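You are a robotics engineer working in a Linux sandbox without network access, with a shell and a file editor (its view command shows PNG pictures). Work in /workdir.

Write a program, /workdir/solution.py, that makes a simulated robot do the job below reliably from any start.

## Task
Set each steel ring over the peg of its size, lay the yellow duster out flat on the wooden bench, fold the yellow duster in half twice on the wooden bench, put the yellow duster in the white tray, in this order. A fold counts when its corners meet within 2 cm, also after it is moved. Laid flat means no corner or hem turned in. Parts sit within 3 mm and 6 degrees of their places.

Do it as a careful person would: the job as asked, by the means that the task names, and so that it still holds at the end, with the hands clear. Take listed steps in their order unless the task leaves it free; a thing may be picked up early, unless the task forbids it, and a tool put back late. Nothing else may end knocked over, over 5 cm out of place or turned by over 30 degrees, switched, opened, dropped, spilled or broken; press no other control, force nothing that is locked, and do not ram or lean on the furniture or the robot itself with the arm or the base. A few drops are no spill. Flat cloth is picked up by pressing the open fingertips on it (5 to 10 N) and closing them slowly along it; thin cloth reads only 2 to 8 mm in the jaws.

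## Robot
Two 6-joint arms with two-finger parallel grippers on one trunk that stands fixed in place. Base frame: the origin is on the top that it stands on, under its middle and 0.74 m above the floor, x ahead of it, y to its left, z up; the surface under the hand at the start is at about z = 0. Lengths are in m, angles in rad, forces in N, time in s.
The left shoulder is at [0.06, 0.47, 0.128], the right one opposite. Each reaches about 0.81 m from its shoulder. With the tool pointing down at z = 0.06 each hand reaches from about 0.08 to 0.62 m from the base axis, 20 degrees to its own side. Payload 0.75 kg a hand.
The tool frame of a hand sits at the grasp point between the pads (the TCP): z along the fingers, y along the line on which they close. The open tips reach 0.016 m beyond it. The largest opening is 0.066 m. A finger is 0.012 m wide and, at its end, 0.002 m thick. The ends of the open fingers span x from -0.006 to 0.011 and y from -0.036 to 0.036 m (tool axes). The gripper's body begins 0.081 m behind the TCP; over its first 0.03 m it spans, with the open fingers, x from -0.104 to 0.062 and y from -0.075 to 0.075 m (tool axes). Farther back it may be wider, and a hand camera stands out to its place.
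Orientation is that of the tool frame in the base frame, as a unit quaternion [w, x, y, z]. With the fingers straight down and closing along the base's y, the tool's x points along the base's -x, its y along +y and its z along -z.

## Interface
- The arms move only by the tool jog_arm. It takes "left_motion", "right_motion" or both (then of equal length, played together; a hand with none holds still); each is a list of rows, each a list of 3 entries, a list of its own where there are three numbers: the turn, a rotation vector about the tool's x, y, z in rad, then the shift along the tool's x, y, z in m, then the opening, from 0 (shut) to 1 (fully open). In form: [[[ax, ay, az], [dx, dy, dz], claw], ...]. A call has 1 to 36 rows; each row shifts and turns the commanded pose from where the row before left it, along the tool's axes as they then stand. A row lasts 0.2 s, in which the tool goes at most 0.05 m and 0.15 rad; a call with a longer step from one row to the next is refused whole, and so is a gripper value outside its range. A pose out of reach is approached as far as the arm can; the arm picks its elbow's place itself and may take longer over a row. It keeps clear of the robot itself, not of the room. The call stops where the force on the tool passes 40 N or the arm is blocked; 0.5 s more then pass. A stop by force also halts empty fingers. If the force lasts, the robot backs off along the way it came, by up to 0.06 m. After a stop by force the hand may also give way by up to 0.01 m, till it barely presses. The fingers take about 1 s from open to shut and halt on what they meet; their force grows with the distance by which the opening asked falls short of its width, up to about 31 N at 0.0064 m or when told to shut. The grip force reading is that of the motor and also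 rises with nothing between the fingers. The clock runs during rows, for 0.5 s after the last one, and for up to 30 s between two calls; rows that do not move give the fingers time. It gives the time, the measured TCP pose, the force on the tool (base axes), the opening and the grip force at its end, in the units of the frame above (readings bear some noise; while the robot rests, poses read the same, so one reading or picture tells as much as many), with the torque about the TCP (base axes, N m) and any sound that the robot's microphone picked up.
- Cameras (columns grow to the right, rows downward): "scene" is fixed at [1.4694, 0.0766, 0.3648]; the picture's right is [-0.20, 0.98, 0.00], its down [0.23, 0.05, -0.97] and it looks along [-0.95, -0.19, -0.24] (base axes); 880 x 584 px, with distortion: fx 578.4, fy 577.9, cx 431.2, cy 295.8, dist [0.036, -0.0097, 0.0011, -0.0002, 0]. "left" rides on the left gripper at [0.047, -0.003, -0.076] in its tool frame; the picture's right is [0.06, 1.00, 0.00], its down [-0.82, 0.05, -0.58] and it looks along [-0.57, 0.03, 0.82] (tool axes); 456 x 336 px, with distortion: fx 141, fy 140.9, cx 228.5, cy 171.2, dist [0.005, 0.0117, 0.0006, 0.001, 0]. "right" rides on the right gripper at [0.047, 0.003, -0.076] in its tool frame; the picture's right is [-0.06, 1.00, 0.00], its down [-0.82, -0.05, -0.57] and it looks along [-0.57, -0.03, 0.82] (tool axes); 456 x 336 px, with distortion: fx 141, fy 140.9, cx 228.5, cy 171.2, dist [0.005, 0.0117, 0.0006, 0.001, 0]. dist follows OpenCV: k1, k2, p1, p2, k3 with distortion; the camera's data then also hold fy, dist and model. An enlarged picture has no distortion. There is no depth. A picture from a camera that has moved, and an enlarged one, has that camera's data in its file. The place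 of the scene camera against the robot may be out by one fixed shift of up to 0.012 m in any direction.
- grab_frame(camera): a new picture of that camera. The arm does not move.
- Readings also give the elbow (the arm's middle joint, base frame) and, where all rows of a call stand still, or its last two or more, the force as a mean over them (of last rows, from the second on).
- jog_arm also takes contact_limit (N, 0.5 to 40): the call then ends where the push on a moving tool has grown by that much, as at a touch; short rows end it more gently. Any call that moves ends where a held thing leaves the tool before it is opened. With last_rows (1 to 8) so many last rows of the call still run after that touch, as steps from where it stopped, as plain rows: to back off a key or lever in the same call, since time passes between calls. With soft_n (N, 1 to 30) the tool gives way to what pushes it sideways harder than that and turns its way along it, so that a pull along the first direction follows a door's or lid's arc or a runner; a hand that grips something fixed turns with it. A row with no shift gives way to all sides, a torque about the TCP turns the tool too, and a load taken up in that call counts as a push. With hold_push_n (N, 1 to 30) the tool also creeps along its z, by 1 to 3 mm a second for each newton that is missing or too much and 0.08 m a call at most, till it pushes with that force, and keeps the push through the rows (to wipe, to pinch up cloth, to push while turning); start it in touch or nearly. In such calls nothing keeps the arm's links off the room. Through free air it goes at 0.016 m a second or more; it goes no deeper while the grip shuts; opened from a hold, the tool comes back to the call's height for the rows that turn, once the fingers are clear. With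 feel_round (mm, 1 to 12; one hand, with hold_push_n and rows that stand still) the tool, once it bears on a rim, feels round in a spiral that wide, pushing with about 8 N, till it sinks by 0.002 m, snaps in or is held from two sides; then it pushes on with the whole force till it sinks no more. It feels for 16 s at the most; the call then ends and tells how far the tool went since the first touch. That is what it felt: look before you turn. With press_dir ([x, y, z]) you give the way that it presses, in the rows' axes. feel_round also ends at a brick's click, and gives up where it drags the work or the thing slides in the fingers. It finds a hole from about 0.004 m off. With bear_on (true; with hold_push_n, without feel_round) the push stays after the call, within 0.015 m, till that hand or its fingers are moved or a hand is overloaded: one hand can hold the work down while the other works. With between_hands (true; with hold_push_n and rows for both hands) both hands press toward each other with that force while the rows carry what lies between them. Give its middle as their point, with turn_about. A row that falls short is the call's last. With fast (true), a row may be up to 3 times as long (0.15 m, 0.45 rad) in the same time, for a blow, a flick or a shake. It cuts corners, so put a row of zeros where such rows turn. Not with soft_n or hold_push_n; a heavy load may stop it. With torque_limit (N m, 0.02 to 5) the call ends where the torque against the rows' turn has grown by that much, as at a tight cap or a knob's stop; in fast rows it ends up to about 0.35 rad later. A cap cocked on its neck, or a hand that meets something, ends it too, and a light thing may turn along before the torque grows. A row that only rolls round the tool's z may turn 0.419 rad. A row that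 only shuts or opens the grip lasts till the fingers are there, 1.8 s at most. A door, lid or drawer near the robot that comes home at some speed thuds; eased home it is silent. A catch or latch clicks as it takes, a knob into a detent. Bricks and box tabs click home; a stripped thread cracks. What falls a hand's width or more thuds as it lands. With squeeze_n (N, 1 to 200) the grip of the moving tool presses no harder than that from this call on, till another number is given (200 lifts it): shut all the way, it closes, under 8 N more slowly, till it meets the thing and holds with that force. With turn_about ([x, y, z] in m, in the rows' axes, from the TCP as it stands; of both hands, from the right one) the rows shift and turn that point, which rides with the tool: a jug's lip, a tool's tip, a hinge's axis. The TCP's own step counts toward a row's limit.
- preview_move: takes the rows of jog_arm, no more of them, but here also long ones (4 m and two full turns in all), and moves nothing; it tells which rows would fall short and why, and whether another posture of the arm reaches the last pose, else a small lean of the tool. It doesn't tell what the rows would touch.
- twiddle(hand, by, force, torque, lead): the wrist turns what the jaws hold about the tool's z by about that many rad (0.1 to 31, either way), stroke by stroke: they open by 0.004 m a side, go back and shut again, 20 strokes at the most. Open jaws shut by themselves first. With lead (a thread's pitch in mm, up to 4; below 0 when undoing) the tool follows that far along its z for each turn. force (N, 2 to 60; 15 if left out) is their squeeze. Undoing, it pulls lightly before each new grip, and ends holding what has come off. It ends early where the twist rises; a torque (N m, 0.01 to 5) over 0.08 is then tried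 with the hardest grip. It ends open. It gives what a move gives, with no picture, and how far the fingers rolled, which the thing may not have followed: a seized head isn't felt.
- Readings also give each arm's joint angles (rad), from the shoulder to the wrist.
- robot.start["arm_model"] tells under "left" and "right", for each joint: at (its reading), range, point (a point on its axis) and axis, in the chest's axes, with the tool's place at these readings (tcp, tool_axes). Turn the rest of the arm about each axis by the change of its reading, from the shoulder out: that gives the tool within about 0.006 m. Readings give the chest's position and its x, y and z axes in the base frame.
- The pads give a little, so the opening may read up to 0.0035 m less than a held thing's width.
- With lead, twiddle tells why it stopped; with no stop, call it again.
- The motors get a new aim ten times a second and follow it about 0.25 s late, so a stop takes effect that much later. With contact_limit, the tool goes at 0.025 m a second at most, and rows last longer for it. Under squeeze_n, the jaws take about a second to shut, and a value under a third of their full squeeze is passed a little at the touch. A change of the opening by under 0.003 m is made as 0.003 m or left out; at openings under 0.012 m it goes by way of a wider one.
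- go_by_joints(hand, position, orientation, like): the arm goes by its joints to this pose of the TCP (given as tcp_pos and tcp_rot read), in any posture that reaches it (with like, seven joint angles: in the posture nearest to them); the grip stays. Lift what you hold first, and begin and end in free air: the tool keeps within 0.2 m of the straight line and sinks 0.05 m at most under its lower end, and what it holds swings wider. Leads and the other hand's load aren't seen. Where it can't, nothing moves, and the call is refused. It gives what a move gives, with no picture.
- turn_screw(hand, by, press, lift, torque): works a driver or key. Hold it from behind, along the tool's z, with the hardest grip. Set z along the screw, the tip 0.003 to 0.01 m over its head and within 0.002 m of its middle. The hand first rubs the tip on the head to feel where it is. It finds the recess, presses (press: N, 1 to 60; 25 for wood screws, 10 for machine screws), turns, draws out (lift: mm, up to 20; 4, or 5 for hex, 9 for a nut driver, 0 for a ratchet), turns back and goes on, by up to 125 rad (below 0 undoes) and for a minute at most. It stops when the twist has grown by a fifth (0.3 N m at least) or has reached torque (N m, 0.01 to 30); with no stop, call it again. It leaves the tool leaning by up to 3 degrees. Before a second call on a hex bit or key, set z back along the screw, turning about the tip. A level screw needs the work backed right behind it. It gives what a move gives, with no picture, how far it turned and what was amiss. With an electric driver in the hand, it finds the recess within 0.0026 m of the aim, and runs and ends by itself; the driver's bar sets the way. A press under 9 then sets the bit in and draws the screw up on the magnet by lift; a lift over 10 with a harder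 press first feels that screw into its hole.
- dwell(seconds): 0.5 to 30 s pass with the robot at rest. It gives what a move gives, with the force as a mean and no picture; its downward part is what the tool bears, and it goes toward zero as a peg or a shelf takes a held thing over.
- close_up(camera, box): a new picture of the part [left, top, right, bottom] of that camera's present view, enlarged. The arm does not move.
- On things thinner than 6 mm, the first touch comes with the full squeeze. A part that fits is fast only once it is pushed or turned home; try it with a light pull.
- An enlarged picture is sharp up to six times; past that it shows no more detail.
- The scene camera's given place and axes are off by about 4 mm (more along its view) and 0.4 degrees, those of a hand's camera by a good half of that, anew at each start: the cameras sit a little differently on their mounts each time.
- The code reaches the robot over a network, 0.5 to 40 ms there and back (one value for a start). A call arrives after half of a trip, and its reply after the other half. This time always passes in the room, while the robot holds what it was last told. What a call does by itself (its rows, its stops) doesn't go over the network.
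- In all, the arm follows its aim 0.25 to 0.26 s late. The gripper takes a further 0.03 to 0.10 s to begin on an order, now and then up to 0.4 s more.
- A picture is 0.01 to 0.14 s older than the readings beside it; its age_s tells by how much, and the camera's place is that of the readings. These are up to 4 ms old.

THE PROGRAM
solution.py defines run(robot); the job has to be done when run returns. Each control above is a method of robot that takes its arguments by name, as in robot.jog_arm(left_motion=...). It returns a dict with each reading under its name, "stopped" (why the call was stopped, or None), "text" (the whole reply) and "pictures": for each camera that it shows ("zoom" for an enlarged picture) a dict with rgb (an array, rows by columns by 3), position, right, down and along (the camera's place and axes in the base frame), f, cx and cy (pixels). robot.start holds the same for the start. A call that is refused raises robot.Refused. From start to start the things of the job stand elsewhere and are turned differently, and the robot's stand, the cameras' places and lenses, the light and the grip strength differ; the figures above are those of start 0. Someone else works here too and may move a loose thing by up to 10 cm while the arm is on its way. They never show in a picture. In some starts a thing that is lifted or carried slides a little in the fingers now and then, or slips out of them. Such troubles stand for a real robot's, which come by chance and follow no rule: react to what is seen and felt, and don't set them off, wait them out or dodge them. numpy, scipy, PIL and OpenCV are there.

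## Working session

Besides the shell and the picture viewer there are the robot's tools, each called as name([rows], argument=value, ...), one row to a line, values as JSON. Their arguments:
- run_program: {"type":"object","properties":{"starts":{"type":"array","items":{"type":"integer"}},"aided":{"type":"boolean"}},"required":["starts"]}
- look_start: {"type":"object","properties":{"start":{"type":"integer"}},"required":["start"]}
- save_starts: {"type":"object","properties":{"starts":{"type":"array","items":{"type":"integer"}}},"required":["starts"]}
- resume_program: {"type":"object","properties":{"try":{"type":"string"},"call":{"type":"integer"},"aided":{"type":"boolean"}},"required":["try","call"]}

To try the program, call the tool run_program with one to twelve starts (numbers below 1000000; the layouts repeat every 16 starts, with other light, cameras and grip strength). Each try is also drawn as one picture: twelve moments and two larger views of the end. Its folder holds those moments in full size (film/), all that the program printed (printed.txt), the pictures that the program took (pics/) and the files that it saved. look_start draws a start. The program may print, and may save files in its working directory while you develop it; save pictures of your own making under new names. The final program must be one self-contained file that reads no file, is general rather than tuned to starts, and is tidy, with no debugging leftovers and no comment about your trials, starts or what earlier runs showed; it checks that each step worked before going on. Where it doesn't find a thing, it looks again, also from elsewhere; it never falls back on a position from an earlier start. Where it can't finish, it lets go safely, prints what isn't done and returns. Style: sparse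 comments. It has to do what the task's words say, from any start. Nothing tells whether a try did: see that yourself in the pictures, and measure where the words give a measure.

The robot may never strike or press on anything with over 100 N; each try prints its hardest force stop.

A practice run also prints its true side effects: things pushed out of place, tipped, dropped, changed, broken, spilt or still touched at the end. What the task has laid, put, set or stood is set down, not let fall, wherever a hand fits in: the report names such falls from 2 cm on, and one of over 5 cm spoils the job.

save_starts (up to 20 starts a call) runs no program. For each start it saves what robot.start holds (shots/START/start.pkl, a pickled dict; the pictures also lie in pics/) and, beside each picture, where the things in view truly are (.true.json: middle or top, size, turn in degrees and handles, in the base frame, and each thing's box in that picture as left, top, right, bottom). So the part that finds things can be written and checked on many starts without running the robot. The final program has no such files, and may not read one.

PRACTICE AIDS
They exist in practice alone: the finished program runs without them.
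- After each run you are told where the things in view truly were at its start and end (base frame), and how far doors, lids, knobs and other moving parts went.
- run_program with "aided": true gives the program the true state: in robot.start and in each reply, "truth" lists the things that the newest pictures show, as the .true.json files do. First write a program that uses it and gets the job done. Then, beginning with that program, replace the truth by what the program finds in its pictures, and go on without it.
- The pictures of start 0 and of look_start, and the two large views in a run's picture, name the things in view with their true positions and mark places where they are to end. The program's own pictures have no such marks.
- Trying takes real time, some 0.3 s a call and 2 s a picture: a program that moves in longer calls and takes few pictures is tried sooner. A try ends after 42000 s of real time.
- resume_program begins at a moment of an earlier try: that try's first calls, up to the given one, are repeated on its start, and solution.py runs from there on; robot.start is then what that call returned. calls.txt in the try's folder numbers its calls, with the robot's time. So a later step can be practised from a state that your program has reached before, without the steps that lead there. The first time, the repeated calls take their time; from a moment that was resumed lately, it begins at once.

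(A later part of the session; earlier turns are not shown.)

```bash
cd /workdir; cat src/sheet.py; cat src/dev.py; cat exp/sub.py exp/off.py exp/util.py
```

```text
SIDE = 0.289
TRAY = 0.11
RIM = 0.022
BLUR = 1.3
INSET = 0.02


def angle_between(a, b):
    """The turn about z that takes a to b, from 0 to a full turn."""
    return np.arctan2(np.cross(a, b)[..., 2], (a * b).sum(-1)) % (2 * np.pi)


def swept(outline):
    return np.cross(outline, np.roll(outline, -1, 0))[:, 2].sum() / 2


def colours(view, centre, half):
    """Places round a point with their yellowness, warmth and light as against the bench's wood."""
    places, logs, valid = view.plan(centre, half)
    hue, red = yellowness(logs), logs[..., 0] - logs[..., 1]
    wood = valid & (red > 0.08) & (abs(hue) < 0.22)
    measures = np.stack([hue, logs[..., 0] - logs[..., 2], logs.mean(2)])
    usual = np.median(measures[:, wood], 1) if wood.sum() > 200 else np.array([0.0, 0.6, 4.8])
    shown = view.inside(view.project(places))
    yellow = shown & (hue - usual[0] > 0.18) & (red > -0.08) & (logs.max(2) > np.where(valid, 3.9, 4.5))
    plain = shown & (measures[1] - usual[1] > -0.15) & (measures[2] - usual[2] > -0.35)
    return (places, valid | yellow | plain, yellow, *(measures - usual[:, None, None]))


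class Corner:
    """A place on the duster's outline: its tip, the two edges that leave it, and how unlike a bare corner it is."""

    def __init__(self, tip, edges, flaw=0.0):
        self.tip, self.edges, self.flaw = at(tip, 0.0), np.array(edges), flaw
        self.inward = unit(self.edges.sum(0))

    def beside(self, way, distance):
        """The place that far along the edge which runs most nearly that way."""
        along = self.edges[(self.edges @ way).argmax()]
        inward = unit(self.inward - along * (self.inward @ along))
        return Corner(self.tip + along * distance, [inward, inward], self.flaw) if distance else self


class Sheet:
    """The duster as one picture shows it from above."""

    def __init__(self, view, centre, half, z=0.002):
        self.view, self.z = view, z
        self.places, valid, yellow, hue, warmth, light = colours(view, at(centre, z), half)
        self.cloth = cv2.morphologyEx(yellow.astype(np.uint8), cv2.MORPH_OPEN, np.ones((3, 3)))
        contours = cv2.findContours(self.cloth, cv2.RETR_EXTERNAL, cv2.CHAIN_APPROX_NONE)[0]
        contour = max(contours, key=cv2.contourArea, default=None)
        if contour is None or cv2.contourArea(contour) * GRID ** 2 < 0.0008:
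            raise Trouble("the duster is not to be seen")
        points = gaussian_filter1d(self.places[contour[::-1, 0, 1], contour[::-1, 0, 0]] * [1, 1, 0], 1, axis=0, mode="wrap")
        points = np.r_[points, points[:1]]
        run = np.r_[0, np.cumsum(norm(np.diff(points, axis=0)))]
        outline = np.stack([np.interp(np.arange(0, run[-1], 0.001), run, column) for column in points.T], 1)
        outline = outline[::int(np.sign(swept(outline)))]
        inward = np.cross(UP, unit(np.roll(outline, -4, 0) - np.roll(outline, 4, 0)))
        self.outline = outline + inward * (BLUR * view.pixel(centre) - GRID / 2)
        self.area = swept(self.outline) / SIDE ** 2
        self.middle = (outline.min(0) + outline.max(0)) / 2
        self.hidden = cv2.dilate(np.pad(~valid[1:-1, 1:-1], 1, constant_values=True).astype(np.uint8), np.ones((7, 7)))
        self.whole = self.value(self.hidden, self.outline).mean() < 0.02
        self.foreign = valid & ((hue < -0.3) | (warmth < -0.33)) & ~yellow
        smooth = cv2.GaussianBlur(light, (0, 0), 1.0)
        self.rough = np.hypot(*np.gradient(smooth)) * cv2.erode(self.cloth, np.ones((7, 7)))
        fine, coarse = (angle_between(*(np.roll(self.outline, way * span, 0) - self.outline for way in (-1, 1))) for span in (20, 40))
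        sharp = -1.5 * fine - coarse
        found = (sharp == maximum_filter(sharp, 51, mode="wrap")) & ((fine < 2.25) | (coarse < 2.35))
        self.corners = [self.corner(index) for index in np.flatnonzero(found & (self.value(self.hidden, self.outline) == 0))]

    def value(self, image, points):
        cells = np.clip(np.round((points - self.places[0, 0]) / GRID).astype(int), 0, len(image) - 1)
        return image[cells[..., 0], cells[..., 1]]

    def corner(self, index):
        tip = self.outline[index]
        sides = [self.outline[(index + way * np.arange(6, 36)) % len(self.outline)] for way in (1, -1)]
        edges = np.array([unit(side[-10:].mean(0) - side[:10].mean(0)) for side in sides])
        crook = max(np.ptp(np.cross(side, edge)[:, 2]) for side, edge in zip(sides, edges))
        meeting = np.linalg.lstsq(np.cross(UP, edges)[:, :2], [np.cross(UP, edge) @ side.mean(0) for side, edge in zip(sides, edges)], rcond=0.1)[0]
        blunt = norm(meeting - tip[:2])
        corner = Corner(meeting if blunt < 0.005 else tip, edges)
        inside = tip + np.mgrid[0.004:0.03:0.002, 0.004:0.03:0.002].T @ edges
        outside = tip - 0.011 * corner.inward + np.r_[0.004 * ROUND, 0.009 * ROUND]
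        corner.parts = np.array([abs(angle_between(*edges) - np.pi / 2) / 0.3, crook / 0.004, min(2.0, max(0.0, blunt - 0.003) / 0.004),
                                 min(3.0, np.percentile(self.value(self.rough, inside), 95) / 0.03),
                                 4 * min(1.0, 4 * self.value(self.foreign, outside).mean()), 6 * self.value(self.cloth, outside).mean()])
        corner.flaw = corner.parts.sum()
        return corner

    def deepest(self, ground):
        """The place farthest inside the outline, on ground as low as can be."""
        depths = cv2.distanceTransform(self.cloth, cv2.DIST_L2, 5) * GRID
        place = self.places.reshape(-1, 3)[(depths / (1 + 400 * ground(self.places))).argmax()]
        return at(place, ground(place))

    def near(self, point, reach):
        """The best corner within reach of the point, if there is one."""
        close = [corner for corner in self.corners if norm(corner.tip - point) < reach]
        return min(close, key=lambda corner: corner.flaw + 4 * norm(corner.tip - point) / reach, default=None)

    def foremost(self, guess):
        """The place on the outline that stands for a corner which is turned in, if there is one."""
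        close = self.outline[(norm(self.outline - guess.tip) < 0.06) & (self.value(self.hidden, self.outline) == 0)]
        if len(close) and guess.flaw > 8:
            return Corner(close[((close - guess.tip) @ guess.inward + 0.3 * norm(close - guess.tip)).argmin()], guess.edges, 9.0)

    def beside(self, corner, way, distance):
        """The place on the outline that far from a corner, along the edge which runs most nearly that way."""
        place = corner.beside(way, distance)
        along = np.cross(UP, place.inward)
        depths, runs = (self.outline - place.tip) @ place.inward, (self.outline - place.tip) @ along
        near = (abs(runs) < distance - 0.012) & (abs(depths) < 0.02) & (self.value(self.hidden, self.outline) == 0)
        close = near & (abs(runs) < 0.008)
        if close.sum() < 8:
            return place
        inward = unit(place.inward - np.clip(np.polyfit(runs[near], depths[near], 1)[0], -0.15, 0.15) * along)
        return Corner(place.tip + depths[close].min() * place.inward, [inward, inward], corner.flaw)

    def square(self, guess):
        """The place near a guess where two straight edges would meet; its flaw is how many millimetres the tip falls short."""
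        tip, shown = guess.tip, self.outline[self.value(self.hidden, self.outline) == 0]
        for band in (0.03, 0.015, 0.008):
            for along, aside in (guess.edges, guess.edges[::-1]):
                runs, depths = (shown - tip) @ along, (shown - tip) @ aside
                near = (abs(runs - 0.05) < 0.025) & (abs(depths) < band)
                if near.sum() < 15:
                    return None
                tip = tip + np.median(depths[near]) * aside
        return Corner(tip, guess.edges, 1000 * min((shown[norm(shown - tip) < 0.06] - tip) @ guess.inward, default=0.06))

    def stagger(self, corner):
        """How far the layers' edges lie apart along either side of a corner, by steps in the outline and by edges inside it."""
        shown, spans = self.outline[self.value(self.hidden, self.outline) == 0], []
        rough, steps = cv2.dilate(self.rough, np.ones((3, 3))), np.arange(0.0, 0.075, GRID)
        for along, aside in (corner.edges, corner.edges[::-1]):
            runs, depths = (shown - corner.tip) @ along, (shown - corner.tip) @ aside
            rim = depths[(runs > 0.008) & (runs < 0.055) & (depths < np.maximum(runs, 0.03))]
            lines = self.value(rough, corner.tip + steps[:, None, None] * aside + steps[10:27, None] * along)
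            inner = max(steps[np.percentile(lines, 30, axis=1) > 0.045] - 0.004, default=0.0)
            spans.append(max(inner, rim.max(initial=0.0)) - rim.min(initial=0.0))
        return np.array(spans)

    def squared(self):
        return [self.square(corner) or corner for corner in self.frame()]

    def hem(self, side):
        """How far the outline lies inside one of the four sides, from near one end of it to near the other."""
        first, second = np.roll(self.squared(), -side)[:2]
        along = unit(second.tip - first.tip)
        runs, depths = (self.outline - first.tip) @ along, (self.outline - first.tip) @ np.cross(UP, along)
        return np.array([min(depths[abs(runs - run) < 0.004], default=0.0) for run in np.linspace(0.03, norm(second.tip - first.tip) - 0.03, 21)])

    def frame(self):
        """The corners of the rectangle round it: near right, far right, far left, near left."""
        box = np.c_[cv2.boxPoints(cv2.minAreaRect(self.outline[:, :2].astype(np.float32))), np.zeros(4)]
        box = box[np.argsort([heading(point - box.mean(0)) for point in box])]
        return [Corner(box[i], unit(box[[i - 3, i - 1]] - box[i]), 99.0) for i in range(4)]


def halving(sheet, corners, side, depth=INSET):
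    """The place that far inside the middle of the right, far, left or near side."""
    first, second = corners[side].tip, corners[side - 3].tip
    return (first + second) / 2 + (depth + sheet.hem(side)[10]) * np.cross(UP, unit(second - first))


def sides(corners):
    """Lengths of the right, far, left and near side."""
    tips = np.array([corner.tip for corner in corners])
    return norm(np.roll(tips, -1, 0) - tips)


def find_tray(view, centre, half):
    """[x, y, z, yaw] of the white square with the tray's size that stands out best from the wood."""
    places, valid, yellow, hue, warmth, light = colours(view, at(centre, RIM), half)
    white = (valid & (warmth < -0.28) & (light > -0.15))[::3, ::3].astype(np.float32)
    wood = (valid & ~yellow & (warmth > -0.2))[::3, ::3].astype(np.float32)
    offsets = np.mgrid[-42:43, -42:43].transpose(1, 2, 0) * 3 * GRID
    trials = []
    for yaw in np.radians(np.arange(-45, 45, 5)):
        out = abs(offsets @ turn(yaw * UP)[:2, :2]).max(-1) - TRAY
        inner, outer = (out < 0) & (out > -0.03), (out > 0.003) & (out < 0.018)
        score = sum(cv2.filter2D(image, -1, (mask / mask.sum()).astype(np.float32), borderType=cv2.BORDER_CONSTANT)
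                    for image, mask in ((white - wood, inner), (0.5 * wood - white, outer)))
        trials.append((score.max(), yaw, places[::3, ::3].reshape(-1, 3)[score.argmax()]))
    score, yaw, place = max(trials, key=lambda trial: trial[0])
    log('   tray', round(float(score), 2), place, round(np.degrees(yaw)))  # dev
    return np.r_[at(place, 0.0), yaw] if score > 0.75 else None


def find_edge(view, centre, half):
    """The y at which the bench's wood gives way to the floor on the left."""
    places, valid, yellow, hue, warmth, light = colours(view, centre, half)
    rows = abs(places[:, 0, 0] - centre[0]) < 0.04
    profile = np.ma.median(np.ma.masked_array(warmth, ~valid | yellow)[rows], axis=0).filled(np.nan)
    for index in range(16, len(profile) - 24):
        wood, floor = np.median(profile[index - 16:index - 2]), profile[index + 3:index + 24].max()
        if wood > -0.15 and wood - floor > 0.2:
            near = np.clip((profile[index - 4:index + 12] - floor) / (wood - floor), 0, 1)
            return places[0, index - 4, 1] + (near.sum() - 0.5) * GRID
import os, time, pickle, traceback
_LOG = open('log.txt', 'w', buffering=1)
_T0 = time.time()
DEV = {'truth': None, 'pics': 0, 't': 0, 'tag': '', 'n': 0}
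START = int(os.getcwd().split('start')[-1].split('_')[0])
NAMES = {'eight': 8, 'twelve': 12, 'sixteen': 16, 'twenty': 20, 'twenty-four': 24, 'thirty': 30}
def log(*a):
    with np.printoptions(precision=4, suppress=True, linewidth=220):
        print(*a, file=_LOG)
def dev_note(body, r, rows=None, options=None):
    dev_merge(r); dt = r['time'] - DEV['t']; DEV['t'] = r['time']; DEV['n'] += 1
    DEV['read'] = {k: v for k, v in r.items() if k not in ('pictures', 'truth', 'text')}
    if time.time() - _T0 > DEV.get('limit', 1e9): raise SystemExit
    extra = [l[:200] for l in r['text'].split('\n') if not l.startswith(('left_', 'right_', 'chest', 'time', 'left joints allow', 'right joints allow', 'stops so far', 'truth'))]
    s = f"  [{time.time()-_T0:.0f}s t={r['time']:.1f} #{DEV['n']}]"
    for h in body.hands:
        if rows is None or h.side + '_motion' in rows:
            a = h.aim; e = (h.now - a) * 1000
            s += f" {h.side[0].upper()} {np.round(a,3).tolist()} e {np.round(e[:3],1).tolist()}{np.round(e[3:]).astype(int).tolist()} F {h.force.tolist()} w {h.width*1000:.1f}"
    log(s, *extra)
    with open('moves.pkl', 'ab') as f:
        pickle.dump(dict(r={k: v for k, v in r.items() if k not in ('pictures', 'truth')}, sent={h.side: h.sent for h in body.hands}, rows=rows, options=options), f)
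def dev_truth(name):
    T = [t for t in (DEV['truth'] or []) if name in t['name']]
    return T[0] if T else None
def dev_ring(bore):
    T = [t for t in (DEV['truth'] or []) if 'setting ring' in t['name'] and NAMES[t['name'].split()[0]] == bore]
    return T[0] if T else None
def dev_peg(bore):
    T = dev_truth('ring stand')
    return None if T is None else at(T['centre'], PEG_TOP) + [PEG_PLACE[bore] - 0.12, 0, 0]
def dev_cloth(tag=''):
    T = dev_truth('yellow duster')
    if T is None: return None
    c = np.array(T['own_corners'])
    log('DUSTER', tag, 'open', T['lies_open'], 'top', T['top_z'], 'own', T['own_corners'], 'sides', np.linalg.norm(c-np.roll(c,-1,0),axis=1).round(3), 'diag', np.linalg.norm(c[:2]-c[2:],axis=1).round(3))
    return T
def dev_pic(reply, name, box, body):
    p = list(reply['pictures'].values())[0]
    dev_merge(reply); DEV['n'] += 1
    e = dict(cam=name, box=box, tag=DEV['tag'], pic=dict(p, rgb=None), truth=reply.get('truth'), t=DEV['t'], n=DEV['pics'],
             read=DEV.get('read'), png=cv2.imencode('.png', p['rgb'])[1].tobytes())
    if name != 'scene': e['errors'] = getattr(body, name).errors.copy()
    with open('log.pkl', 'ab') as f: pickle.dump(e, f)
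    log('  pic', DEV['pics'], name, DEV['tag']); DEV['pics'] += 1
def dev_merge(r):
    DEV['truth'] = list({t['name']: t for t in (DEV['truth'] or []) + (r.get('truth') or [])}.values())
def dev_marks(R):
    log('MARKS stand', R.stand.place if R.stand else None, {b: (((m.place[:3] - dev_ring(b)['centre'] - [0, 0, .007]) * 1000).round().tolist() if dev_ring(b) else m.place[:3].round(3).tolist()) for b, m in R.loose.items()})
    for h in R.body.hands: log('   errors', h.side, (h.errors * 1000).round(1))
def dev_grasp(hand, ring, pose):
    T = dev_ring(ring.bore)
    log('GRASP', hand.side, ring.bore, ring.middle, 'tilt', round(np.degrees(ring.tilt)), 'swing', round(np.degrees(pose[3] - hand.bearing(pose))), 'tool', round(np.degrees(pose[4])), *([] if not T else ['err', ((ring.middle - T['centre']) * 1000).round(1), T['tilt']]))
def dev_held(hand, held, ring, peg):
    T = dev_ring(ring.bore); P = dev_peg(ring.bore); seen = Held(hand, ring)
    log('HELD', ring.bore, 'score', round(ring.score, 2), 'was', (held.middle * 1000).round(1), round(np.degrees(held.tilt), 1), 'seen', (seen.middle * 1000).round(1), round(np.degrees(seen.tilt), 1), 'lean', np.degrees(ring.lean).round(1),
        *([] if not T or P is None else ['relerr', ((ring.middle - peg - T['centre'] + P) * 1000).round(1), 'ringz', round((ring.middle[2] - T['centre'][2]) * 1000, 1), 'tilt', T['tilt']]))
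def dev_over(R, hand, held, peg):
    T = dev_ring(held.bore); P = dev_peg(held.bore)
    if T and P is not None: log('OVER', held.bore, ((T['centre'] - P) * 1000).round(1), T['tilt'])
def dev_placed(view, ring, peg):
    T = dev_ring(ring.bore); P = dev_peg(ring.bore)
    log('PLACED', ring.bore, 'score', round(ring.score, 2), 'off', ((view.ground(view.project(ring.top), SEAT + THICK) - peg) * 1000).round(1)[:2], 'z', round(ring.top[2] * 1000, 1), 'tilt', round(np.degrees(ring.tilt), 1), *([] if not T or P is None else ['true', ((T['centre'] - P) * 1000).round(1), T['tilt']]))
def dev_scene(body, P, zoom, tag):
    ref = body.robot.start['pictures']['scene']; q = (np.array(P) - ref['position']) @ np.array([ref['right'], ref['down'], ref['along']]).T
    size = np.array(ref['rgb'].shape[1::-1]); c = np.clip(ref['f'] * q[:2] / q[2] + [ref['cx'], ref['cy']] - size / zoom / 2, 0, size - size / zoom)
    box = np.r_[c, c + size / zoom].astype(int).tolist(); DEV['tag'] = tag
    dev_pic(body.robot.close_up(camera='scene', box=box), 'scene', box, body)
DEV.update(step='', lays=0)
V = {}
def dev_cloth(tag=''):
    T = dev_truth('yellow duster')
    if T is None: return None
    c = np.array(T['own_corners'])
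    log('DUSTER', tag, 'open', T['lies_open'], 'top', T['top_z'], 'own', (c * 1000).round().astype(int).tolist(), 'sides', (np.linalg.norm(c-np.roll(c,-1,0),axis=1) * 1000).round().astype(int), 'diag', (np.linalg.norm(c[:2]-c[2:],axis=1) * 1000).round().astype(int))
    return T
def dev_sheet(D, sheet):
    c = sheet.squared()
    log('SHEET', f"t={DEV['t']:.0f} folds", D.folds, 'sm', int(D.smoothed), 'area %.3f' % sheet.area, sheet.whole, 'box', (sides(sheet.frame())[:2] * 1000).round(), 'sides', (sides(c) * 1000).round(), 'blunt', [round(float(k.flaw)) for k in c], 'all', [(int(k.tip[0] * 1000), int(k.tip[1] * 1000), round(float(k.flaw), 1)) for k in sheet.corners])
    dev_cloth('sheet')
    if D.folds or sheet.area > 0.9: dev_scene(D.body, sheet.middle, 2.6 + D.folds, f'state{D.folds}')
def dev_measure(D, sheet, rough, c):
    T = dev_truth('yellow duster'); P = np.array([k.tip for k in c]); extra = []
    if T and not D.folds:
        o = np.array(T['own_corners']); o = o[[norm(o - p).argmin() for p in P]]; d = (P - o)[:, :2]
        extra = ['own', [int(norm(np.array(T['own_corners']) - p).argmin()) for p in P], 'z', (o[:, 2] * 1000).round().astype(int).tolist(), 'err', (d * 1000).round().astype(int).tolist()]
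    log('MEASURE', D.folds, 'blunt', [round(float(k.flaw)) for k in c], 'sides', (sides(c) * 1000).round().astype(int).tolist(), 'dents', [round(sheet.hem(s).max() * 1000) for s in range(4)],
        'moved', ((P - [k.tip for k in rough])[:, :2] * 1000).round().astype(int).tolist(), *extra)
def dev_tamp(body, hand, corner):
    DEV['tag'] = 'tamp'; body.picture(hand, corner.tip + 0.01 * corner.inward, 2.0); T = dev_truth('yellow duster')
    if T: o = np.array(T['own_corners']); k = norm(o - corner.tip).argmin(); log('TAMP own', k, 'z', round(o[k, 2] * 1000))
def dev_tip(hand, guess, seen):
    log('TIP', DEV['tag'], hand.side, (guess.tip[:2] * 1000).round(), *([None] if seen is None else ['moved', ((seen.tip - guess.tip)[:2] * 1000).round(), 'in', round(np.degrees(heading(seen.inward))), 'flaw', round(seen.flaw, 1), getattr(seen, 'parts', np.zeros(1)).round(1)]))
def dev_pinch(body, hand, opening, info):
    DEV['tag'] = 'up ' + DEV['step']; body.picture(hand, hand.tips - 0.03 * UP, 2.2)
    log('PINCH', DEV['step'], hand.side, round(opening * 1000), info, 'w', round(hand.width * 1000, 1), 'OK' if hand.width > 0.0008 else 'FAIL')
    T = dev_truth('yellow duster')
    if T: log('   corners from tips', ((np.array(T['own_corners']) - hand.tips) * 1000).round().astype(int).tolist())
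def dev_down(body, poses):
    for h, p in poses.items(): log('DOWN', DEV['step'], h.side, ((h.now - p)[:3] * 1000).round(1), h.force, 'w', round(h.width * 1000, 1))
    dev_scene(body, np.mean([h.tips for h in poses], 0) + [0.05, 0, 0], 3, 'down ' + DEV['step']); dev_cloth('down ' + DEV['step'])
def dev_hang(body):
    tag = DEV['tag']; dev_scene(body, np.mean([h.tips for h in body.hands if h.grip < 0.1], 0) - 0.13 * UP, 2.2, 'hang ' + DEV['step']); dev_cloth('hang ' + DEV['step']); DEV['tag'] = tag
def dev_spread():
    T = dev_truth('yellow duster')
    if T is None: return 0
    c = np.array(T['own_corners']); return norm(c[:, None] - c).max()
def dev_packet(tag, body=None, point=None, *extra):
    if body is not None: dev_scene(body, point, 5, 'packet ' + tag)
    T = dev_truth('yellow duster')
    if T: log('PACKET', DEV['step'], tag, 'own', (np.array(T['own_corners']) * 1000).round().astype(int).tolist(), 'spread', round(dev_spread() * 1000), 'open', T['lies_open'], 'top', T['top_z'], *extra)
def dev_excess(D, corner, excess, tag):
    hand = D.body.left; DEV['tag'] = 'zoom ' + tag; D.body.picture(hand, corner.tip + 0.015 * corner.inward, 4.5)
    dev_packet(tag, D.body, corner.tip + 0.05 * corner.inward, 'excess', (excess * 1000).round().astype(int).tolist(), 'leeway', round(D.leeway() * 1000, 1))
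def dev_own():
    T = dev_truth('yellow duster'); return np.zeros((4, 3)) if T is None else np.array(T['own_corners'])
def dev_slide(D, tag, info):
    hand = D.body.left
    if tag != 'moved': dev_scene(D.body, hand.tips, 3.5, 'slide ' + tag)
    log('SLIDE', D.folds, tag, info, 'tips', (hand.tips * 1000).round(1), 'F', hand.force, 'own', (dev_own() * 1000).round().astype(int).tolist())
def dev_ends(D, corners, target, seen, end):
    log('ENDS over', [(c.tip[:2] * 1000).round().tolist() for c in corners], 'target', (target.tip * 1000).round(1), round(target.flaw), 'seen', (seen.tip * 1000).round(1), round(seen.flaw), 'end', (end * 1000).round(1), 'own', (dev_own() * 1000).round().astype(int).tolist())
def dev_jaws(D, tag, point):
    hand = D.body.left; DEV['tag'] = 'jaws ' + tag; D.body.picture(hand, hand.tips, 1.0)
    dev_scene(D.body, point, 6, 'edge ' + tag)
    log('JAWS', tag, 'tips-point', ((hand.tips - point) * 1000).round(1), 'roll', round(hand.now[5], 3), 'w', round(hand.width * 1000, 1), 'F', hand.force, 'own', (dev_own() * 1000).round().astype(int).tolist())
def dev_clamp(D, end, held):
    log('PINCH fold2 left 60 held', ((held - end) * 1000).round(1), 'w', round(D.body.left.width * 1000, 1), 'OK')
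def sub(path, old, new, n=1):
    s=open(path).read(); assert s.count(old)==n,(path,old,s.count(old)); open(path,'w').write(s.replace(old,new))
def between(path, a, b, new):
    s=open(path).read(); i=s.index(a); j=s.index(b,i) if b else len(s); open(path,'w').write(s[:i]+new+s[j:])
C,S,H,R,K,D=[f'/workdir/src/{n}.py' for n in ('core','see','sheet','rings','cloth','dev')]
"""offline helpers: exec(open('/workdir/exp/off.py').read())"""
import sys,time,os,pickle,json; sys.path.insert(0,'/workdir/exp')
from util import *
def log(*a): pass
exec(open('/workdir/src/core.py').read()+open('/workdir/src/see.py').read()+open('/workdir/src/sheet.py').read())
NM={'eight':8,'twelve':12,'sixteen':16,'twenty':20,'twenty-four':24,'thirty':30}
def truth(e): return {NM[t['name'].split()[0]]:t for t in e['truth'] or [] if 'setting ring' in t['name']}
def thing(e,name): return ([t for t in e['truth'] or [] if name in t['name']]+[None])[0]
def hands(s):
    st=pickle.load(open(f'/workdir/shots/{s%16}/start.pkl','rb')); return {k:Hand(k,st) for k in ('left','right')}
def view(e,H):
    h=H[e['cam']]; h.read(e['read'])
    if 'errors' in e: h.errors=e['errors']
    return View(pic(e),h)
def dot(im,v,p,c=(0,255,0),r=3):
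    for u in v.project(np.atleast_2d(p)): cv2.circle(im,(int(u[0]),int(u[1])),r,c,-1)
def drawn(v,s,scale=1):
    im=cv2.resize(v.rgb,None,fx=scale,fy=scale)
    cv2.polylines(im,[(v.project(s.outline)*scale).astype(np.int32)],True,(255,0,255),1)
    for c in s.corners:
        u=(v.project(c.tip)*scale).astype(int); w=(v.project(c.tip+c.inward*.02)*scale).astype(int); cv2.line(im,tuple(map(int,u)),tuple(map(int,w)),(0,0,255),2); cv2.putText(im,f'{c.flaw:.1f}',tuple(map(int,u)),0,.6,(0,0,0),2)
    return im
def middle_of(v): return v.ground(np.array(v.rgb.shape[1::-1])/2.,0.)
np.set_printoptions(precision=4,suppress=True,linewidth=200)
import pickle, cv2, numpy as np, sys, glob, os
from PIL import Image, ImageDraw
def load(run):
    if not run.startswith('/'): run='/workdir/runs/'+run
    L=[]
    with open(run+'/log.pkl','rb') as f:
        while True:
            try: e=pickle.load(f)
            except Exception: break
            L.append(e)
    return L
def pic(e):
    return dict(e['pic'],rgb=cv2.imdecode(np.frombuffer(e['png'],np.uint8),1))
def grid(items,out='/tmp/a.png',cols=6,w=300,aspect=0.7):
    if os.path.exists(out): os.remove(out)
    h=int(w*aspect); m=Image.new('RGB',(w*cols,h*((len(items)+cols-1)//cols)))
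    for k,it in enumerate(items):
        if it is None: continue
        rgb,t=it; i=Image.fromarray(rgb); s=min(w/i.width,h/i.height); i=i.resize((int(i.width*s),int(i.height*s)),Image.LANCZOS); ImageDraw.Draw(i).text((3,3),t,fill=(0,255,0)); m.paste(i,(k%cols*w,k//cols*h))
    m.save(out)
if __name__=='__main__':
    # util.py cols w tagregex runs...
    import re
    cols,w,rx=int(sys.argv[1]),int(sys.argv[2]),sys.argv[3]; items=[]
    for r in sys.argv[4:]:
        r=os.path.basename(r.rstrip('/'))
        row=[(pic(e)['rgb'],f"{r.split('start')[-1]}:{e['n']} {e['tag']}") for e in load(r) if re.search(rx,e['tag']+'#'+str(e['n'])+'#'+e['cam'])]
        items+=row+([None]*(-len(row)%cols) if len(row)>cols//2 else [])
    grid(items,cols=cols,w=w)
```

```bash
cd /workdir; for d in runs/031_start*; do echo == $d; grep -E '^(V |EDGE|JAWS shut|JAWS round|PINCH fold2|PACKET (fold2 mid|tidy (laid|ironed)|check))' $d/log.txt | cut -c1-230 | head -24; done
```

```text
== runs/031_start176
V {'jut': 0.018, 'roll': -1.55, 'aside': 0.072, 'down2': 'level', 'land': 0.014, 'direct': 0, 'slack': 2, 'leeway': 0.04}
EDGE 0.5484328769727456
JAWS round tips-point [-2.   0.9 -6.1] roll -1.547 w 55.8 F [ 3.4  4.8 -5.1] own [[285, 275, 1], [278, 286, 9], [275, 571, -11], [281, 558, -15]]
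JAWS shut tips-point [ 0.1 -0.2  0.5] roll -1.55 w 1.8 F [ 3.5  4.6 -1.3] own [[285, 275, 1], [278, 286, 9], [276, 574, -3], [282, 564, -12]]
PINCH fold2 left 60 held [ 72.1 -24.5   0. ] w 1.8 OK
PACKET fold2 mid own [[285, 275, 1], [278, 285, 9], [305, 373, 127], [287, 396, 128]] spread 175 open 0.28 top 0.144
PACKET tidy laid own [[284, 275, 1], [280, 285, 10], [309, 288, 4], [278, 295, 18]] spread 35 open 0.27 top 0.024 excess [13, 2, 7, 3, 1, 0, 3, -1, 2, 0, 1] leeway 40.0
PACKET tidy ironed own [[278, 273, 1], [275, 283, 9], [298, 283, 3], [273, 294, 14]] spread 29 open 0.26 top 0.024 excess [14, 3, 4, 4, 1, 2, 2, 3, 4, 4, -2] leeway 40.0
PACKET check stowed own [[535, 276, 5], [535, 284, 14], [555, 286, 8], [531, 311, 25]] spread 41 open 0.26 top 0.037 excess [26, 43, 2] leeway 40.0
== runs/031_start177
V {'jut': 0.022, 'roll': -1.7, 'aside': 0.072, 'down2': 'level', 'land': 0.014, 'direct': 0, 'slack': 2, 'leeway': 0.04}
EDGE 0.5469179902094492
JAWS round tips-point [-0.9  6.9 -3. ] roll -1.702 w 56.2 F [ 3.8  4.3 -6.2] own [[285, 278, 2], [288, 285, 1], [288, 560, -24], [285, 573, -3]]
JAWS shut tips-point [-0.1  2.6  4. ] roll -1.699 w 1.8 F [ 1.7  3.2 -0.1] own [[285, 278, 2], [288, 285, 1], [292, 574, -15], [287, 572, 8]]
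PINCH fold2 left 60 held [ 72.1 -29.6   0. ] w 1.8 OK
PACKET fold2 mid own [[286, 278, 2], [288, 285, 1], [296, 454, 144], [283, 433, 136]] spread 226 open 0.29 top 0.15
PACKET tidy laid own [[286, 277, 1], [288, 285, 1], [291, 286, 21], [292, 285, 2]] spread 22 open 0.25 top 0.021 excess [2, 4, 4, 5, 7, 5, 4, 1, -2, 1, 0] leeway 40.0
PACKET tidy ironed own [[282, 277, 2], [285, 284, 1], [283, 278, 10], [281, 283, 2]] spread 11 open 0.25 top 0.016 excess [1, 1, 2, 4, 5, 4, 3, 3, 0, 3, -1] leeway 40.0
PACKET check stowed own [[537, 302, 5], [535, 305, 5], [536, 312, 16], [536, 309, 6]] spread 15 open 0.25 top 0.028 excess [6, 1, 1] leeway 40.0
== runs/031_start178
V {'jut': 0.026, 'roll': -1.55, 'aside': 0.072, 'down2': 'axial', 'land': 0.018, 'direct': 0, 'slack': 2, 'leeway': 0.04}
EDGE 0.5505054427459555
JAWS round tips-point [ 0.1  2.3 -2.1] roll -1.545 w 55.4 F [ 3.9  4.7 -5.8] own [[288, 281, 2], [293, 287, 1], [288, 551, -25], [288, 573, -2]]
JAWS shut tips-point [  0.2   1.6 -11.8] roll -1.5 w 27.0 F [  2.9   0.3 -20.8] own [[289, 294, 2], [294, 300, 1], [290, 548, -34], [289, 576, -17]]
PINCH fold2 left 60 held [ 72.9 -29.    0. ] w 27.0 OK
JAWS round tips-point [-1.   1.3 -2.6] roll -1.55 w 56.2 F [ 3.3  5.  -6.2] own [[287, 282, 2], [292, 288, 1], [306, 557, -23], [290, 569, 6]]
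JAWS shut tips-point [ -0.6   0.7 -11.8] roll -1.506 w 25.9 F [  5.1   3.5 -27.8] own [[286, 285, 2], [291, 291, 1], [300, 559, -10], [295, 571, 22]]
PINCH fold2 left 60 held [ 72.  -31.4   0. ] w 25.9 OK
JAWS round tips-point [-0.6  2.5 -1.1] roll -1.557 w 56.2 F [ 4.   3.8 -5.5] own [[286, 285, 2], [291, 291, 1], [306, 564, -22], [290, 574, 4]]
JAWS shut tips-point [ -0.9   1.6 -11.7] roll -1.507 w 25.9 F [  3.4   2.8 -26.7] own [[286, 285, 2], [291, 291, 1], [300, 559, -14], [292, 575, 14]]
PINCH fold2 left 60 held [ 71.6 -32.8   0. ] w 25.9 OK
EDGE 0.5505673142298775
JAWS round tips-point [ 0.4  1.4 -1.3] roll -1.546 w 56.2 F [ 2.8  3.6 -4.6] own [[301, 280, 1], [304, 285, 4], [295, 573, -20], [293, 570, -16]]
JAWS shut tips-point [  0.3   0.7 -11.6] roll -1.502 w 26.3 F [  3.5   0.6 -28.5] own [[301, 280, 1], [304, 285, 4], [295, 580, -11], [293, 575, -8]]
PINCH fold2 left 60 held [ 73.3 -28.1   0. ] w 26.3 OK
== runs/031_start179
V {'jut': 0.018, 'roll': -1.7, 'aside': 0.072, 'down2': 'level', 'land': 0.018, 'direct': 0.035, 'slack': 2, 'leeway': 0.04}
EDGE 0.5473945906913538
JAWS round tips-point [ 0.6  7.2 -2.5] roll -1.696 w 56.1 F [ 2.7  4.3 -5.9] own [[275, 570, 15], [284, 569, 11], [282, 276, 1], [283, 278, 9]]
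JAWS shut tips-point [  0.9   4.5 -14.5] roll -1.64 w 26.1 F [  9.    7.8 -33.5] own [[275, 573, 0], [282, 571, -2], [282, 277, 1], [282, 280, 8]]
PINCH fold2 left 60 held [ 73.3 -14.7   0. ] w 26.1 OK
JAWS round tips-point [ 1.1  8.3 -3.3] roll -1.693 w 56.1 F [ 3.1  3.5 -6.2] own [[275, 574, 0], [280, 571, -2], [282, 278, 1], [283, 281, 9]]
JAWS shut tips-point [2.3 5.9 3. ] roll -1.693 w 2.1 F [ 2.4  3.7 -0.3] own [[276, 574, 1], [280, 572, 0], [282, 278, 1], [283, 281, 9]]
PINCH fold2 left 60 held [ 74.7 -15.7   0. ] w 2.1 OK
PACKET fold2 mid own [[279, 393, 141], [281, 409, 140], [282, 278, 1], [283, 281, 9]] spread 191 open 0.26 top 0.148
PACKET tidy laid own [[283, 267, 3], [287, 272, 5], [282, 278, 1], [281, 277, 2]] spread 11 open 0.27 top 0.014 excess [3, 4, 5, 3, 5, 3, 4, 1, 6, 3, 0] leeway 40.0
PACKET tidy ironed own [[278, 267, 2], [280, 268, 4], [277, 276, 1], [276, 277, 1]] spread 10 open 0.24 top 0.014 excess [2, 3, 4, 3, 5, 3, 3, 4, 7, 6, -2] leeway 40.0
PACKET check stowed own [[513, 378, 6], [518, 374, 9], [516, 383, 5], [514, 373, 5]] spread 10 open 0.2 top 0.035 excess [30, 22, 26] leeway 40.0
== runs/031_start184
V {'jut': 0.022, 'roll': -1.55, 'aside': 0.072, 'down2': 'level', 'land': 0.014, 'direct': 0, 'slack': 2, 'leeway': 0.04}
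EDGE 0.5515416737695574
JAWS round tips-point [-2.6  1.9 -3.7] roll -1.549 w 55.9 F [ 2.3  3.8 -4.7] own [[279, 280, 3], [279, 571, -2], [286, 572, -15], [283, 282, 1]]
== runs/031_start185
V {'jut': 0.026, 'roll': -1.7, 'aside': 0.072, 'down2': 'axial', 'land': 0.014, 'direct': 0, 'slack': 2, 'leeway': 0.04}
EDGE 0.6457284692225772
JAWS round tips-point [1.6 8.5 2.8] roll -1.645 w 55.8 F [0.4 1.6 1.7] own [[276, 677, -5], [279, 672, -5], [288, 378, 2], [284, 385, 10]]
JAWS shut tips-point [1.5 3.2 2.8] roll -1.639 w 1.7 F [4.  7.3 0.3] own [[278, 678, -2], [282, 673, -2], [288, 378, 2], [285, 385, 10]]
PINCH fold2 left 60 held [ 74.4 -22.    0. ] w 1.7 OK
PACKET fold2 mid own [[281, 521, 151], [293, 550, 139], [288, 378, 2], [285, 385, 10]] spread 220 open 0.28 top 0.151
PACKET tidy laid own [[289, 374, 5], [286, 386, 4], [288, 378, 1], [283, 381, 4]] spread 12 open 0.26 top 0.031 excess [6, 1, 4, 5, 6, 4, 5, -1, 2, 1, 1] leeway 40.0
PACKET tidy ironed own [[284, 372, 4], [280, 383, 4], [283, 375, 1], [279, 379, 4]] spread 12 open 0.26 top 0.029 excess [3, 2, 2, 5, 8, 3, 5, 4, 3, 5, -2] leeway 40.0
PACKET check stowed own [[555, 399, 9], [551, 419, 8], [547, 393, 5], [546, 399, 13]] spread 26 open 0.26 top 0.037 excess [24, 30, 2] leeway 40.0
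== runs/031_start186
V {'jut': 0.018, 'roll': -1.55, 'aside': 0.072, 'down2': 'level', 'land': 0.018, 'direct': 0, 'slack': 2, 'leeway': 0.04}
EDGE 0.5482642121873461
JAWS round tips-point [-0.8  1.8 -2.6] roll -1.553 w 55.8 F [ 3.6  4.9 -6.1] own [[304, 271, 1], [290, 289, 10], [279, 563, -25], [278, 565, 3]]
JAWS shut tips-point [ -0.6   1.2 -13.6] roll -1.503 w 26.3 F [  6.5   4.3 -24.5] own [[304, 271, 1], [290, 289, 10], [279, 565, -24], [278, 565, 4]]
PINCH fold2 left 60 held [ 72.5 -26.9   0. ] w 26.3 OK
JAWS round tips-point [ 0.4  2.  -2.3] roll -1.549 w 55.8 F [ 4.5  5.4 -5.7] own [[304, 272, 1], [290, 289, 10], [279, 559, -27], [278, 565, 1]]
JAWS shut tips-point [  0.2   1.1 -13.9] roll -1.498 w 27.0 F [  2.4   0.5 -20.8] own [[305, 290, 1], [291, 306, 10], [282, 556, -41], [276, 571, -17]]
PINCH fold2 left 60 held [ 73.3 -26.7   0. ] w 27.0 OK
EDGE 0.5483052779249512
JAWS round tips-point [-0.4  2.2 -1. ] roll -1.554 w 55.6 F [ 2.7  5.8 -5.6] own [[284, 575, 3], [284, 281, 1], [288, 274, 1], [285, 563, -14]]
JAWS shut tips-point [0.3 2.5 6.2] roll -1.552 w 1.8 F [ 3.4  4.9 -5.2] own [[284, 572, 11], [284, 281, 1], [288, 274, 1], [287, 567, -9]]
PINCH fold2 left 60 held [ 72.7 -23.4   0. ] w 1.8 OK
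PACKET fold2 mid own [[298, 381, 133], [284, 281, 1], [288, 274, 1], [295, 397, 120]] spread 171 open 0.28 top 0.148
PACKET tidy laid own [[316, 283, 5], [285, 280, 2], [288, 274, 1], [304, 296, 3]] spread 31 open 0.26 top 0.024 excess [8, 22, 5, 2, 0, 2, 1, -1, 2, -1, -1] leeway 40.0
PACKET tidy ironed own [[299, 275, 3], [278, 277, 1], [282, 271, 1], [277, 285, 10]] spread 25 open 0.26 top 0.024 excess [4, 1, 3, 2, 1, 2, -3, 4, 4, 3, -4] leeway 40.0
== runs/031_start187
V {'jut': 0.022, 'roll': -1.7, 'aside': 0.072, 'down2': 'level', 'land': 0.018, 'direct': 0.035, 'slack': 2, 'leeway': 0.04}
EDGE 0.5495213160835767
JAWS round tips-point [-1.1  8.5  0.2] roll -1.7 w 56.0 F [ 3.8  4.3 -6.7] own [[299, 275, 9], [287, 290, 2], [289, 563, -28], [281, 568, -7]]
JAWS shut tips-point [-1.7  3.5  6.1] roll -1.695 w 1.7 F [ 2.1  3.7 -5.8] own [[299, 275, 9], [287, 290, 2], [292, 570, -22], [282, 568, -4]]
PINCH fold2 left 60 held [ 70.4 -30.1   0. ] w 1.7 OK
PACKET fold2 mid own [[299, 274, 8], [287, 290, 2], [262, 542, 22], [310, 459, 105]] spread 271 open 0.38 top 0.136
EDGE 0.5496278742872739
JAWS round tips-point [0.4 6.8 1.9] roll -1.698 w 56.0 F [ 3.8  5.6 -6. ] own [[278, 569, -16], [284, 566, -23], [284, 283, 1], [277, 280, 1]]
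JAWS shut tips-point [-0.   2.   6.8] roll -1.696 w 2.0 F [3.5 4.6 0.5] own [[281, 574, -9], [287, 574, -12], [284, 283, 1], [277, 279, 1]]
PINCH fold2 left 60 held [ 71.9 -28.3   0. ] w 2.0 OK
PACKET fold2 mid own [[280, 444, 139], [288, 450, 137], [284, 283, 1], [277, 279, 1]] spread 219 open 0.28 top 0.145
PACKET tidy laid own [[281, 286, 6], [283, 289, 12], [284, 283, 1], [278, 279, 1]] spread 16 open 0.27 top 0.023 excess [6, 4, 1, 4, 1, 3, 3, -3, 0, -2, 4] leeway 40.0
PACKET tidy ironed own [[274, 288, 6], [276, 288, 8], [278, 282, 1], [273, 279, 1]] spread 12 open 0.26 top 0.022 excess [7, 1, -1, 3, 1, 3, 3, 1, 0, 3, 1] leeway 40.0
PACKET check stowed own [[511, 384, 10], [519, 385, 12], [506, 393, 5], [505, 394, 6]] spread 18 open 0.23 top 0.041 excess [10, 20, 3] leeway 40.0
== runs/031_start188
V {'jut': 0.026, 'roll': -1.55, 'aside': 0.072, 'down2': 'axial', 'land': 0.014, 'direct': 0, 'slack': 2, 'leeway': 0.04}
== runs/031_start189
V {'jut': 0.018, 'roll': -1.7, 'aside': 0.072, 'down2': 'level', 'land': 0.014, 'direct': 0, 'slack': 2, 'leeway': 0.04}
EDGE 0.5463521798147706
JAWS round tips-point [ 2.2  6.7 -2.7] roll -1.699 w 55.7 F [ 2.9  3.6 -5.7] own [[278, 570, -12], [276, 567, -2], [277, 275, 7], [278, 278, 6]]
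JAWS shut tips-point [1.8 2.8 3. ] roll -1.699 w 1.9 F [ 2.7  4.4 -0.4] own [[279, 573, -7], [277, 568, 1], [277, 275, 7], [278, 278, 6]]
PINCH fold2 left 60 held [ 73.9 -21.7   0. ] w 1.9 OK
PACKET fold2 mid own [[279, 412, 141], [305, 381, 111], [277, 274, 7], [278, 278, 6]] spread 192 open 0.27 top 0.146
PACKET tidy laid own [[282, 280, 15], [305, 307, 2], [278, 274, 8], [278, 278, 6]] spread 43 open 0.24 top 0.02 excess [0, 4, 1, -2, 0, 0, 3, -1, 0, -1, 0] leeway 40.0
PACKET tidy ironed own [[276, 276, 6], [302, 308, 2], [275, 271, 5], [274, 276, 4]] spread 46 open 0.26 top 0.014 excess [1, 3, -2, 0, 0, 3, 0, 1, 2, 2, -1] leeway 40.0
PACKET check stowed own [[563, 314, 10], [583, 347, 6], [561, 305, 10], [558, 309, 10]] spread 48 open 0.25 top 0.033 excess [7, 4, 2] leeway 40.0
== runs/031_start190
V {'jut': 0.022, 'roll': -1.55, 'aside': 0.072, 'down2': 'level', 'land': 0.018, 'direct': 0, 'slack': 2, 'leeway': 0.04}
EDGE 0.5494683342204357
JAWS round tips-point [ 3.   3.2 -1.4] roll -1.547 w 56.1 F [ 4.1  4.8 -5.3] own [[280, 279, 11], [282, 283, 1], [281, 566, -21], [274, 570, -10]]
JAWS shut tips-point [4.4 2.6 4.9] roll -1.544 w 8.7 F [ 1.9  2.5 -4.7] own [[280, 279, 11], [282, 284, 1], [285, 577, -8], [277, 574, -1]]
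PINCH fold2 left 60 held [ 76.8 -23.7   0. ] w 8.7 OK
PACKET fold2 mid own [[281, 278, 12], [282, 284, 1], [279, 436, 142], [298, 383, 104]] spread 207 open 0.29 top 0.144
PACKET tidy laid own [[281, 280, 11], [282, 284, 1], [286, 284, 10], [320, 317, 7]] spread 54 open 0.27 top 0.018 excess [1, 3, 2, 2, 3, 5, 3, -1, 1, -2, 1] leeway 40.0
PACKET tidy ironed own [[273, 274, 8], [275, 278, 1], [275, 278, 8], [317, 317, 3]] spread 62 open 0.26 top 0.018 excess [2, 1, 0, 3, 3, 5, 1, 6, 5, 2, -1] leeway 40.0
PACKET check stowed own [[518, 285, 13], [514, 290, 5], [520, 297, 11], [567, 324, 9]] spread 63 open 0.25 top 0.03 excess [11, 1, 2] leeway 40.0
== runs/031_start191
V {'jut': 0.026, 'roll': -1.7, 'aside': 0.072, 'down2': 'level', 'land': 0.018, 'direct': 0.035, 'slack': 2, 'leeway': 0.04}
EDGE 0.5472353848975376
JAWS round tips-point [-0.4  5.7 -1.1] roll -1.699 w 55.7 F [ 3.9  4.7 -6.8] own [[282, 569, -22], [286, 562, -23], [286, 282, 1], [285, 286, 4]]
JAWS shut tips-point [-1.   2.   5.1] roll -1.694 w 1.9 F [ 4.5  4.1 -5.1] own [[282, 574, -16], [294, 564, -21], [287, 284, 1], [285, 288, 4]]
PINCH fold2 left 60 held [ 71.3 -23.1   0. ] w 1.9 OK
PACKET fold2 mid own [[278, 437, 142], [300, 463, 124], [287, 284, 1], [285, 288, 4]] spread 218 open 0.28 top 0.143
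PACKET tidy laid own [[284, 277, 4], [290, 283, 8], [287, 284, 1], [285, 285, 1]] spread 9 open 0.26 top 0.019 excess [6, 0, 1, 7, 3, 5, 3, 1, 5, 5, 1] leeway 40.0
PACKET tidy ironed own [[281, 277, 3], [282, 282, 10], [284, 284, 1], [282, 285, 1]] spread 9 open 0.25 top 0.017 excess [1, 1, 1, 7, 4, 6, 3, 3, 6, 7, -1] leeway 40.0
PACKET check stowed own [[508, 398, 10], [512, 386, 13], [511, 403, 5], [518, 403, 6]] spread 19 open 0.23 top 0.033 excess [3, 4, 4] leeway 40.0
```

```bash
cd /workdir; python3 exp/util.py 6 330 'edge (round|shut)|packet mid|down fold2|mid fold2|zoom laid' runs/031_start177 runs/031_start185 runs/031_start191 runs/031_start176 runs/031_start189 runs/031_start190
```

```text
(no output)
```

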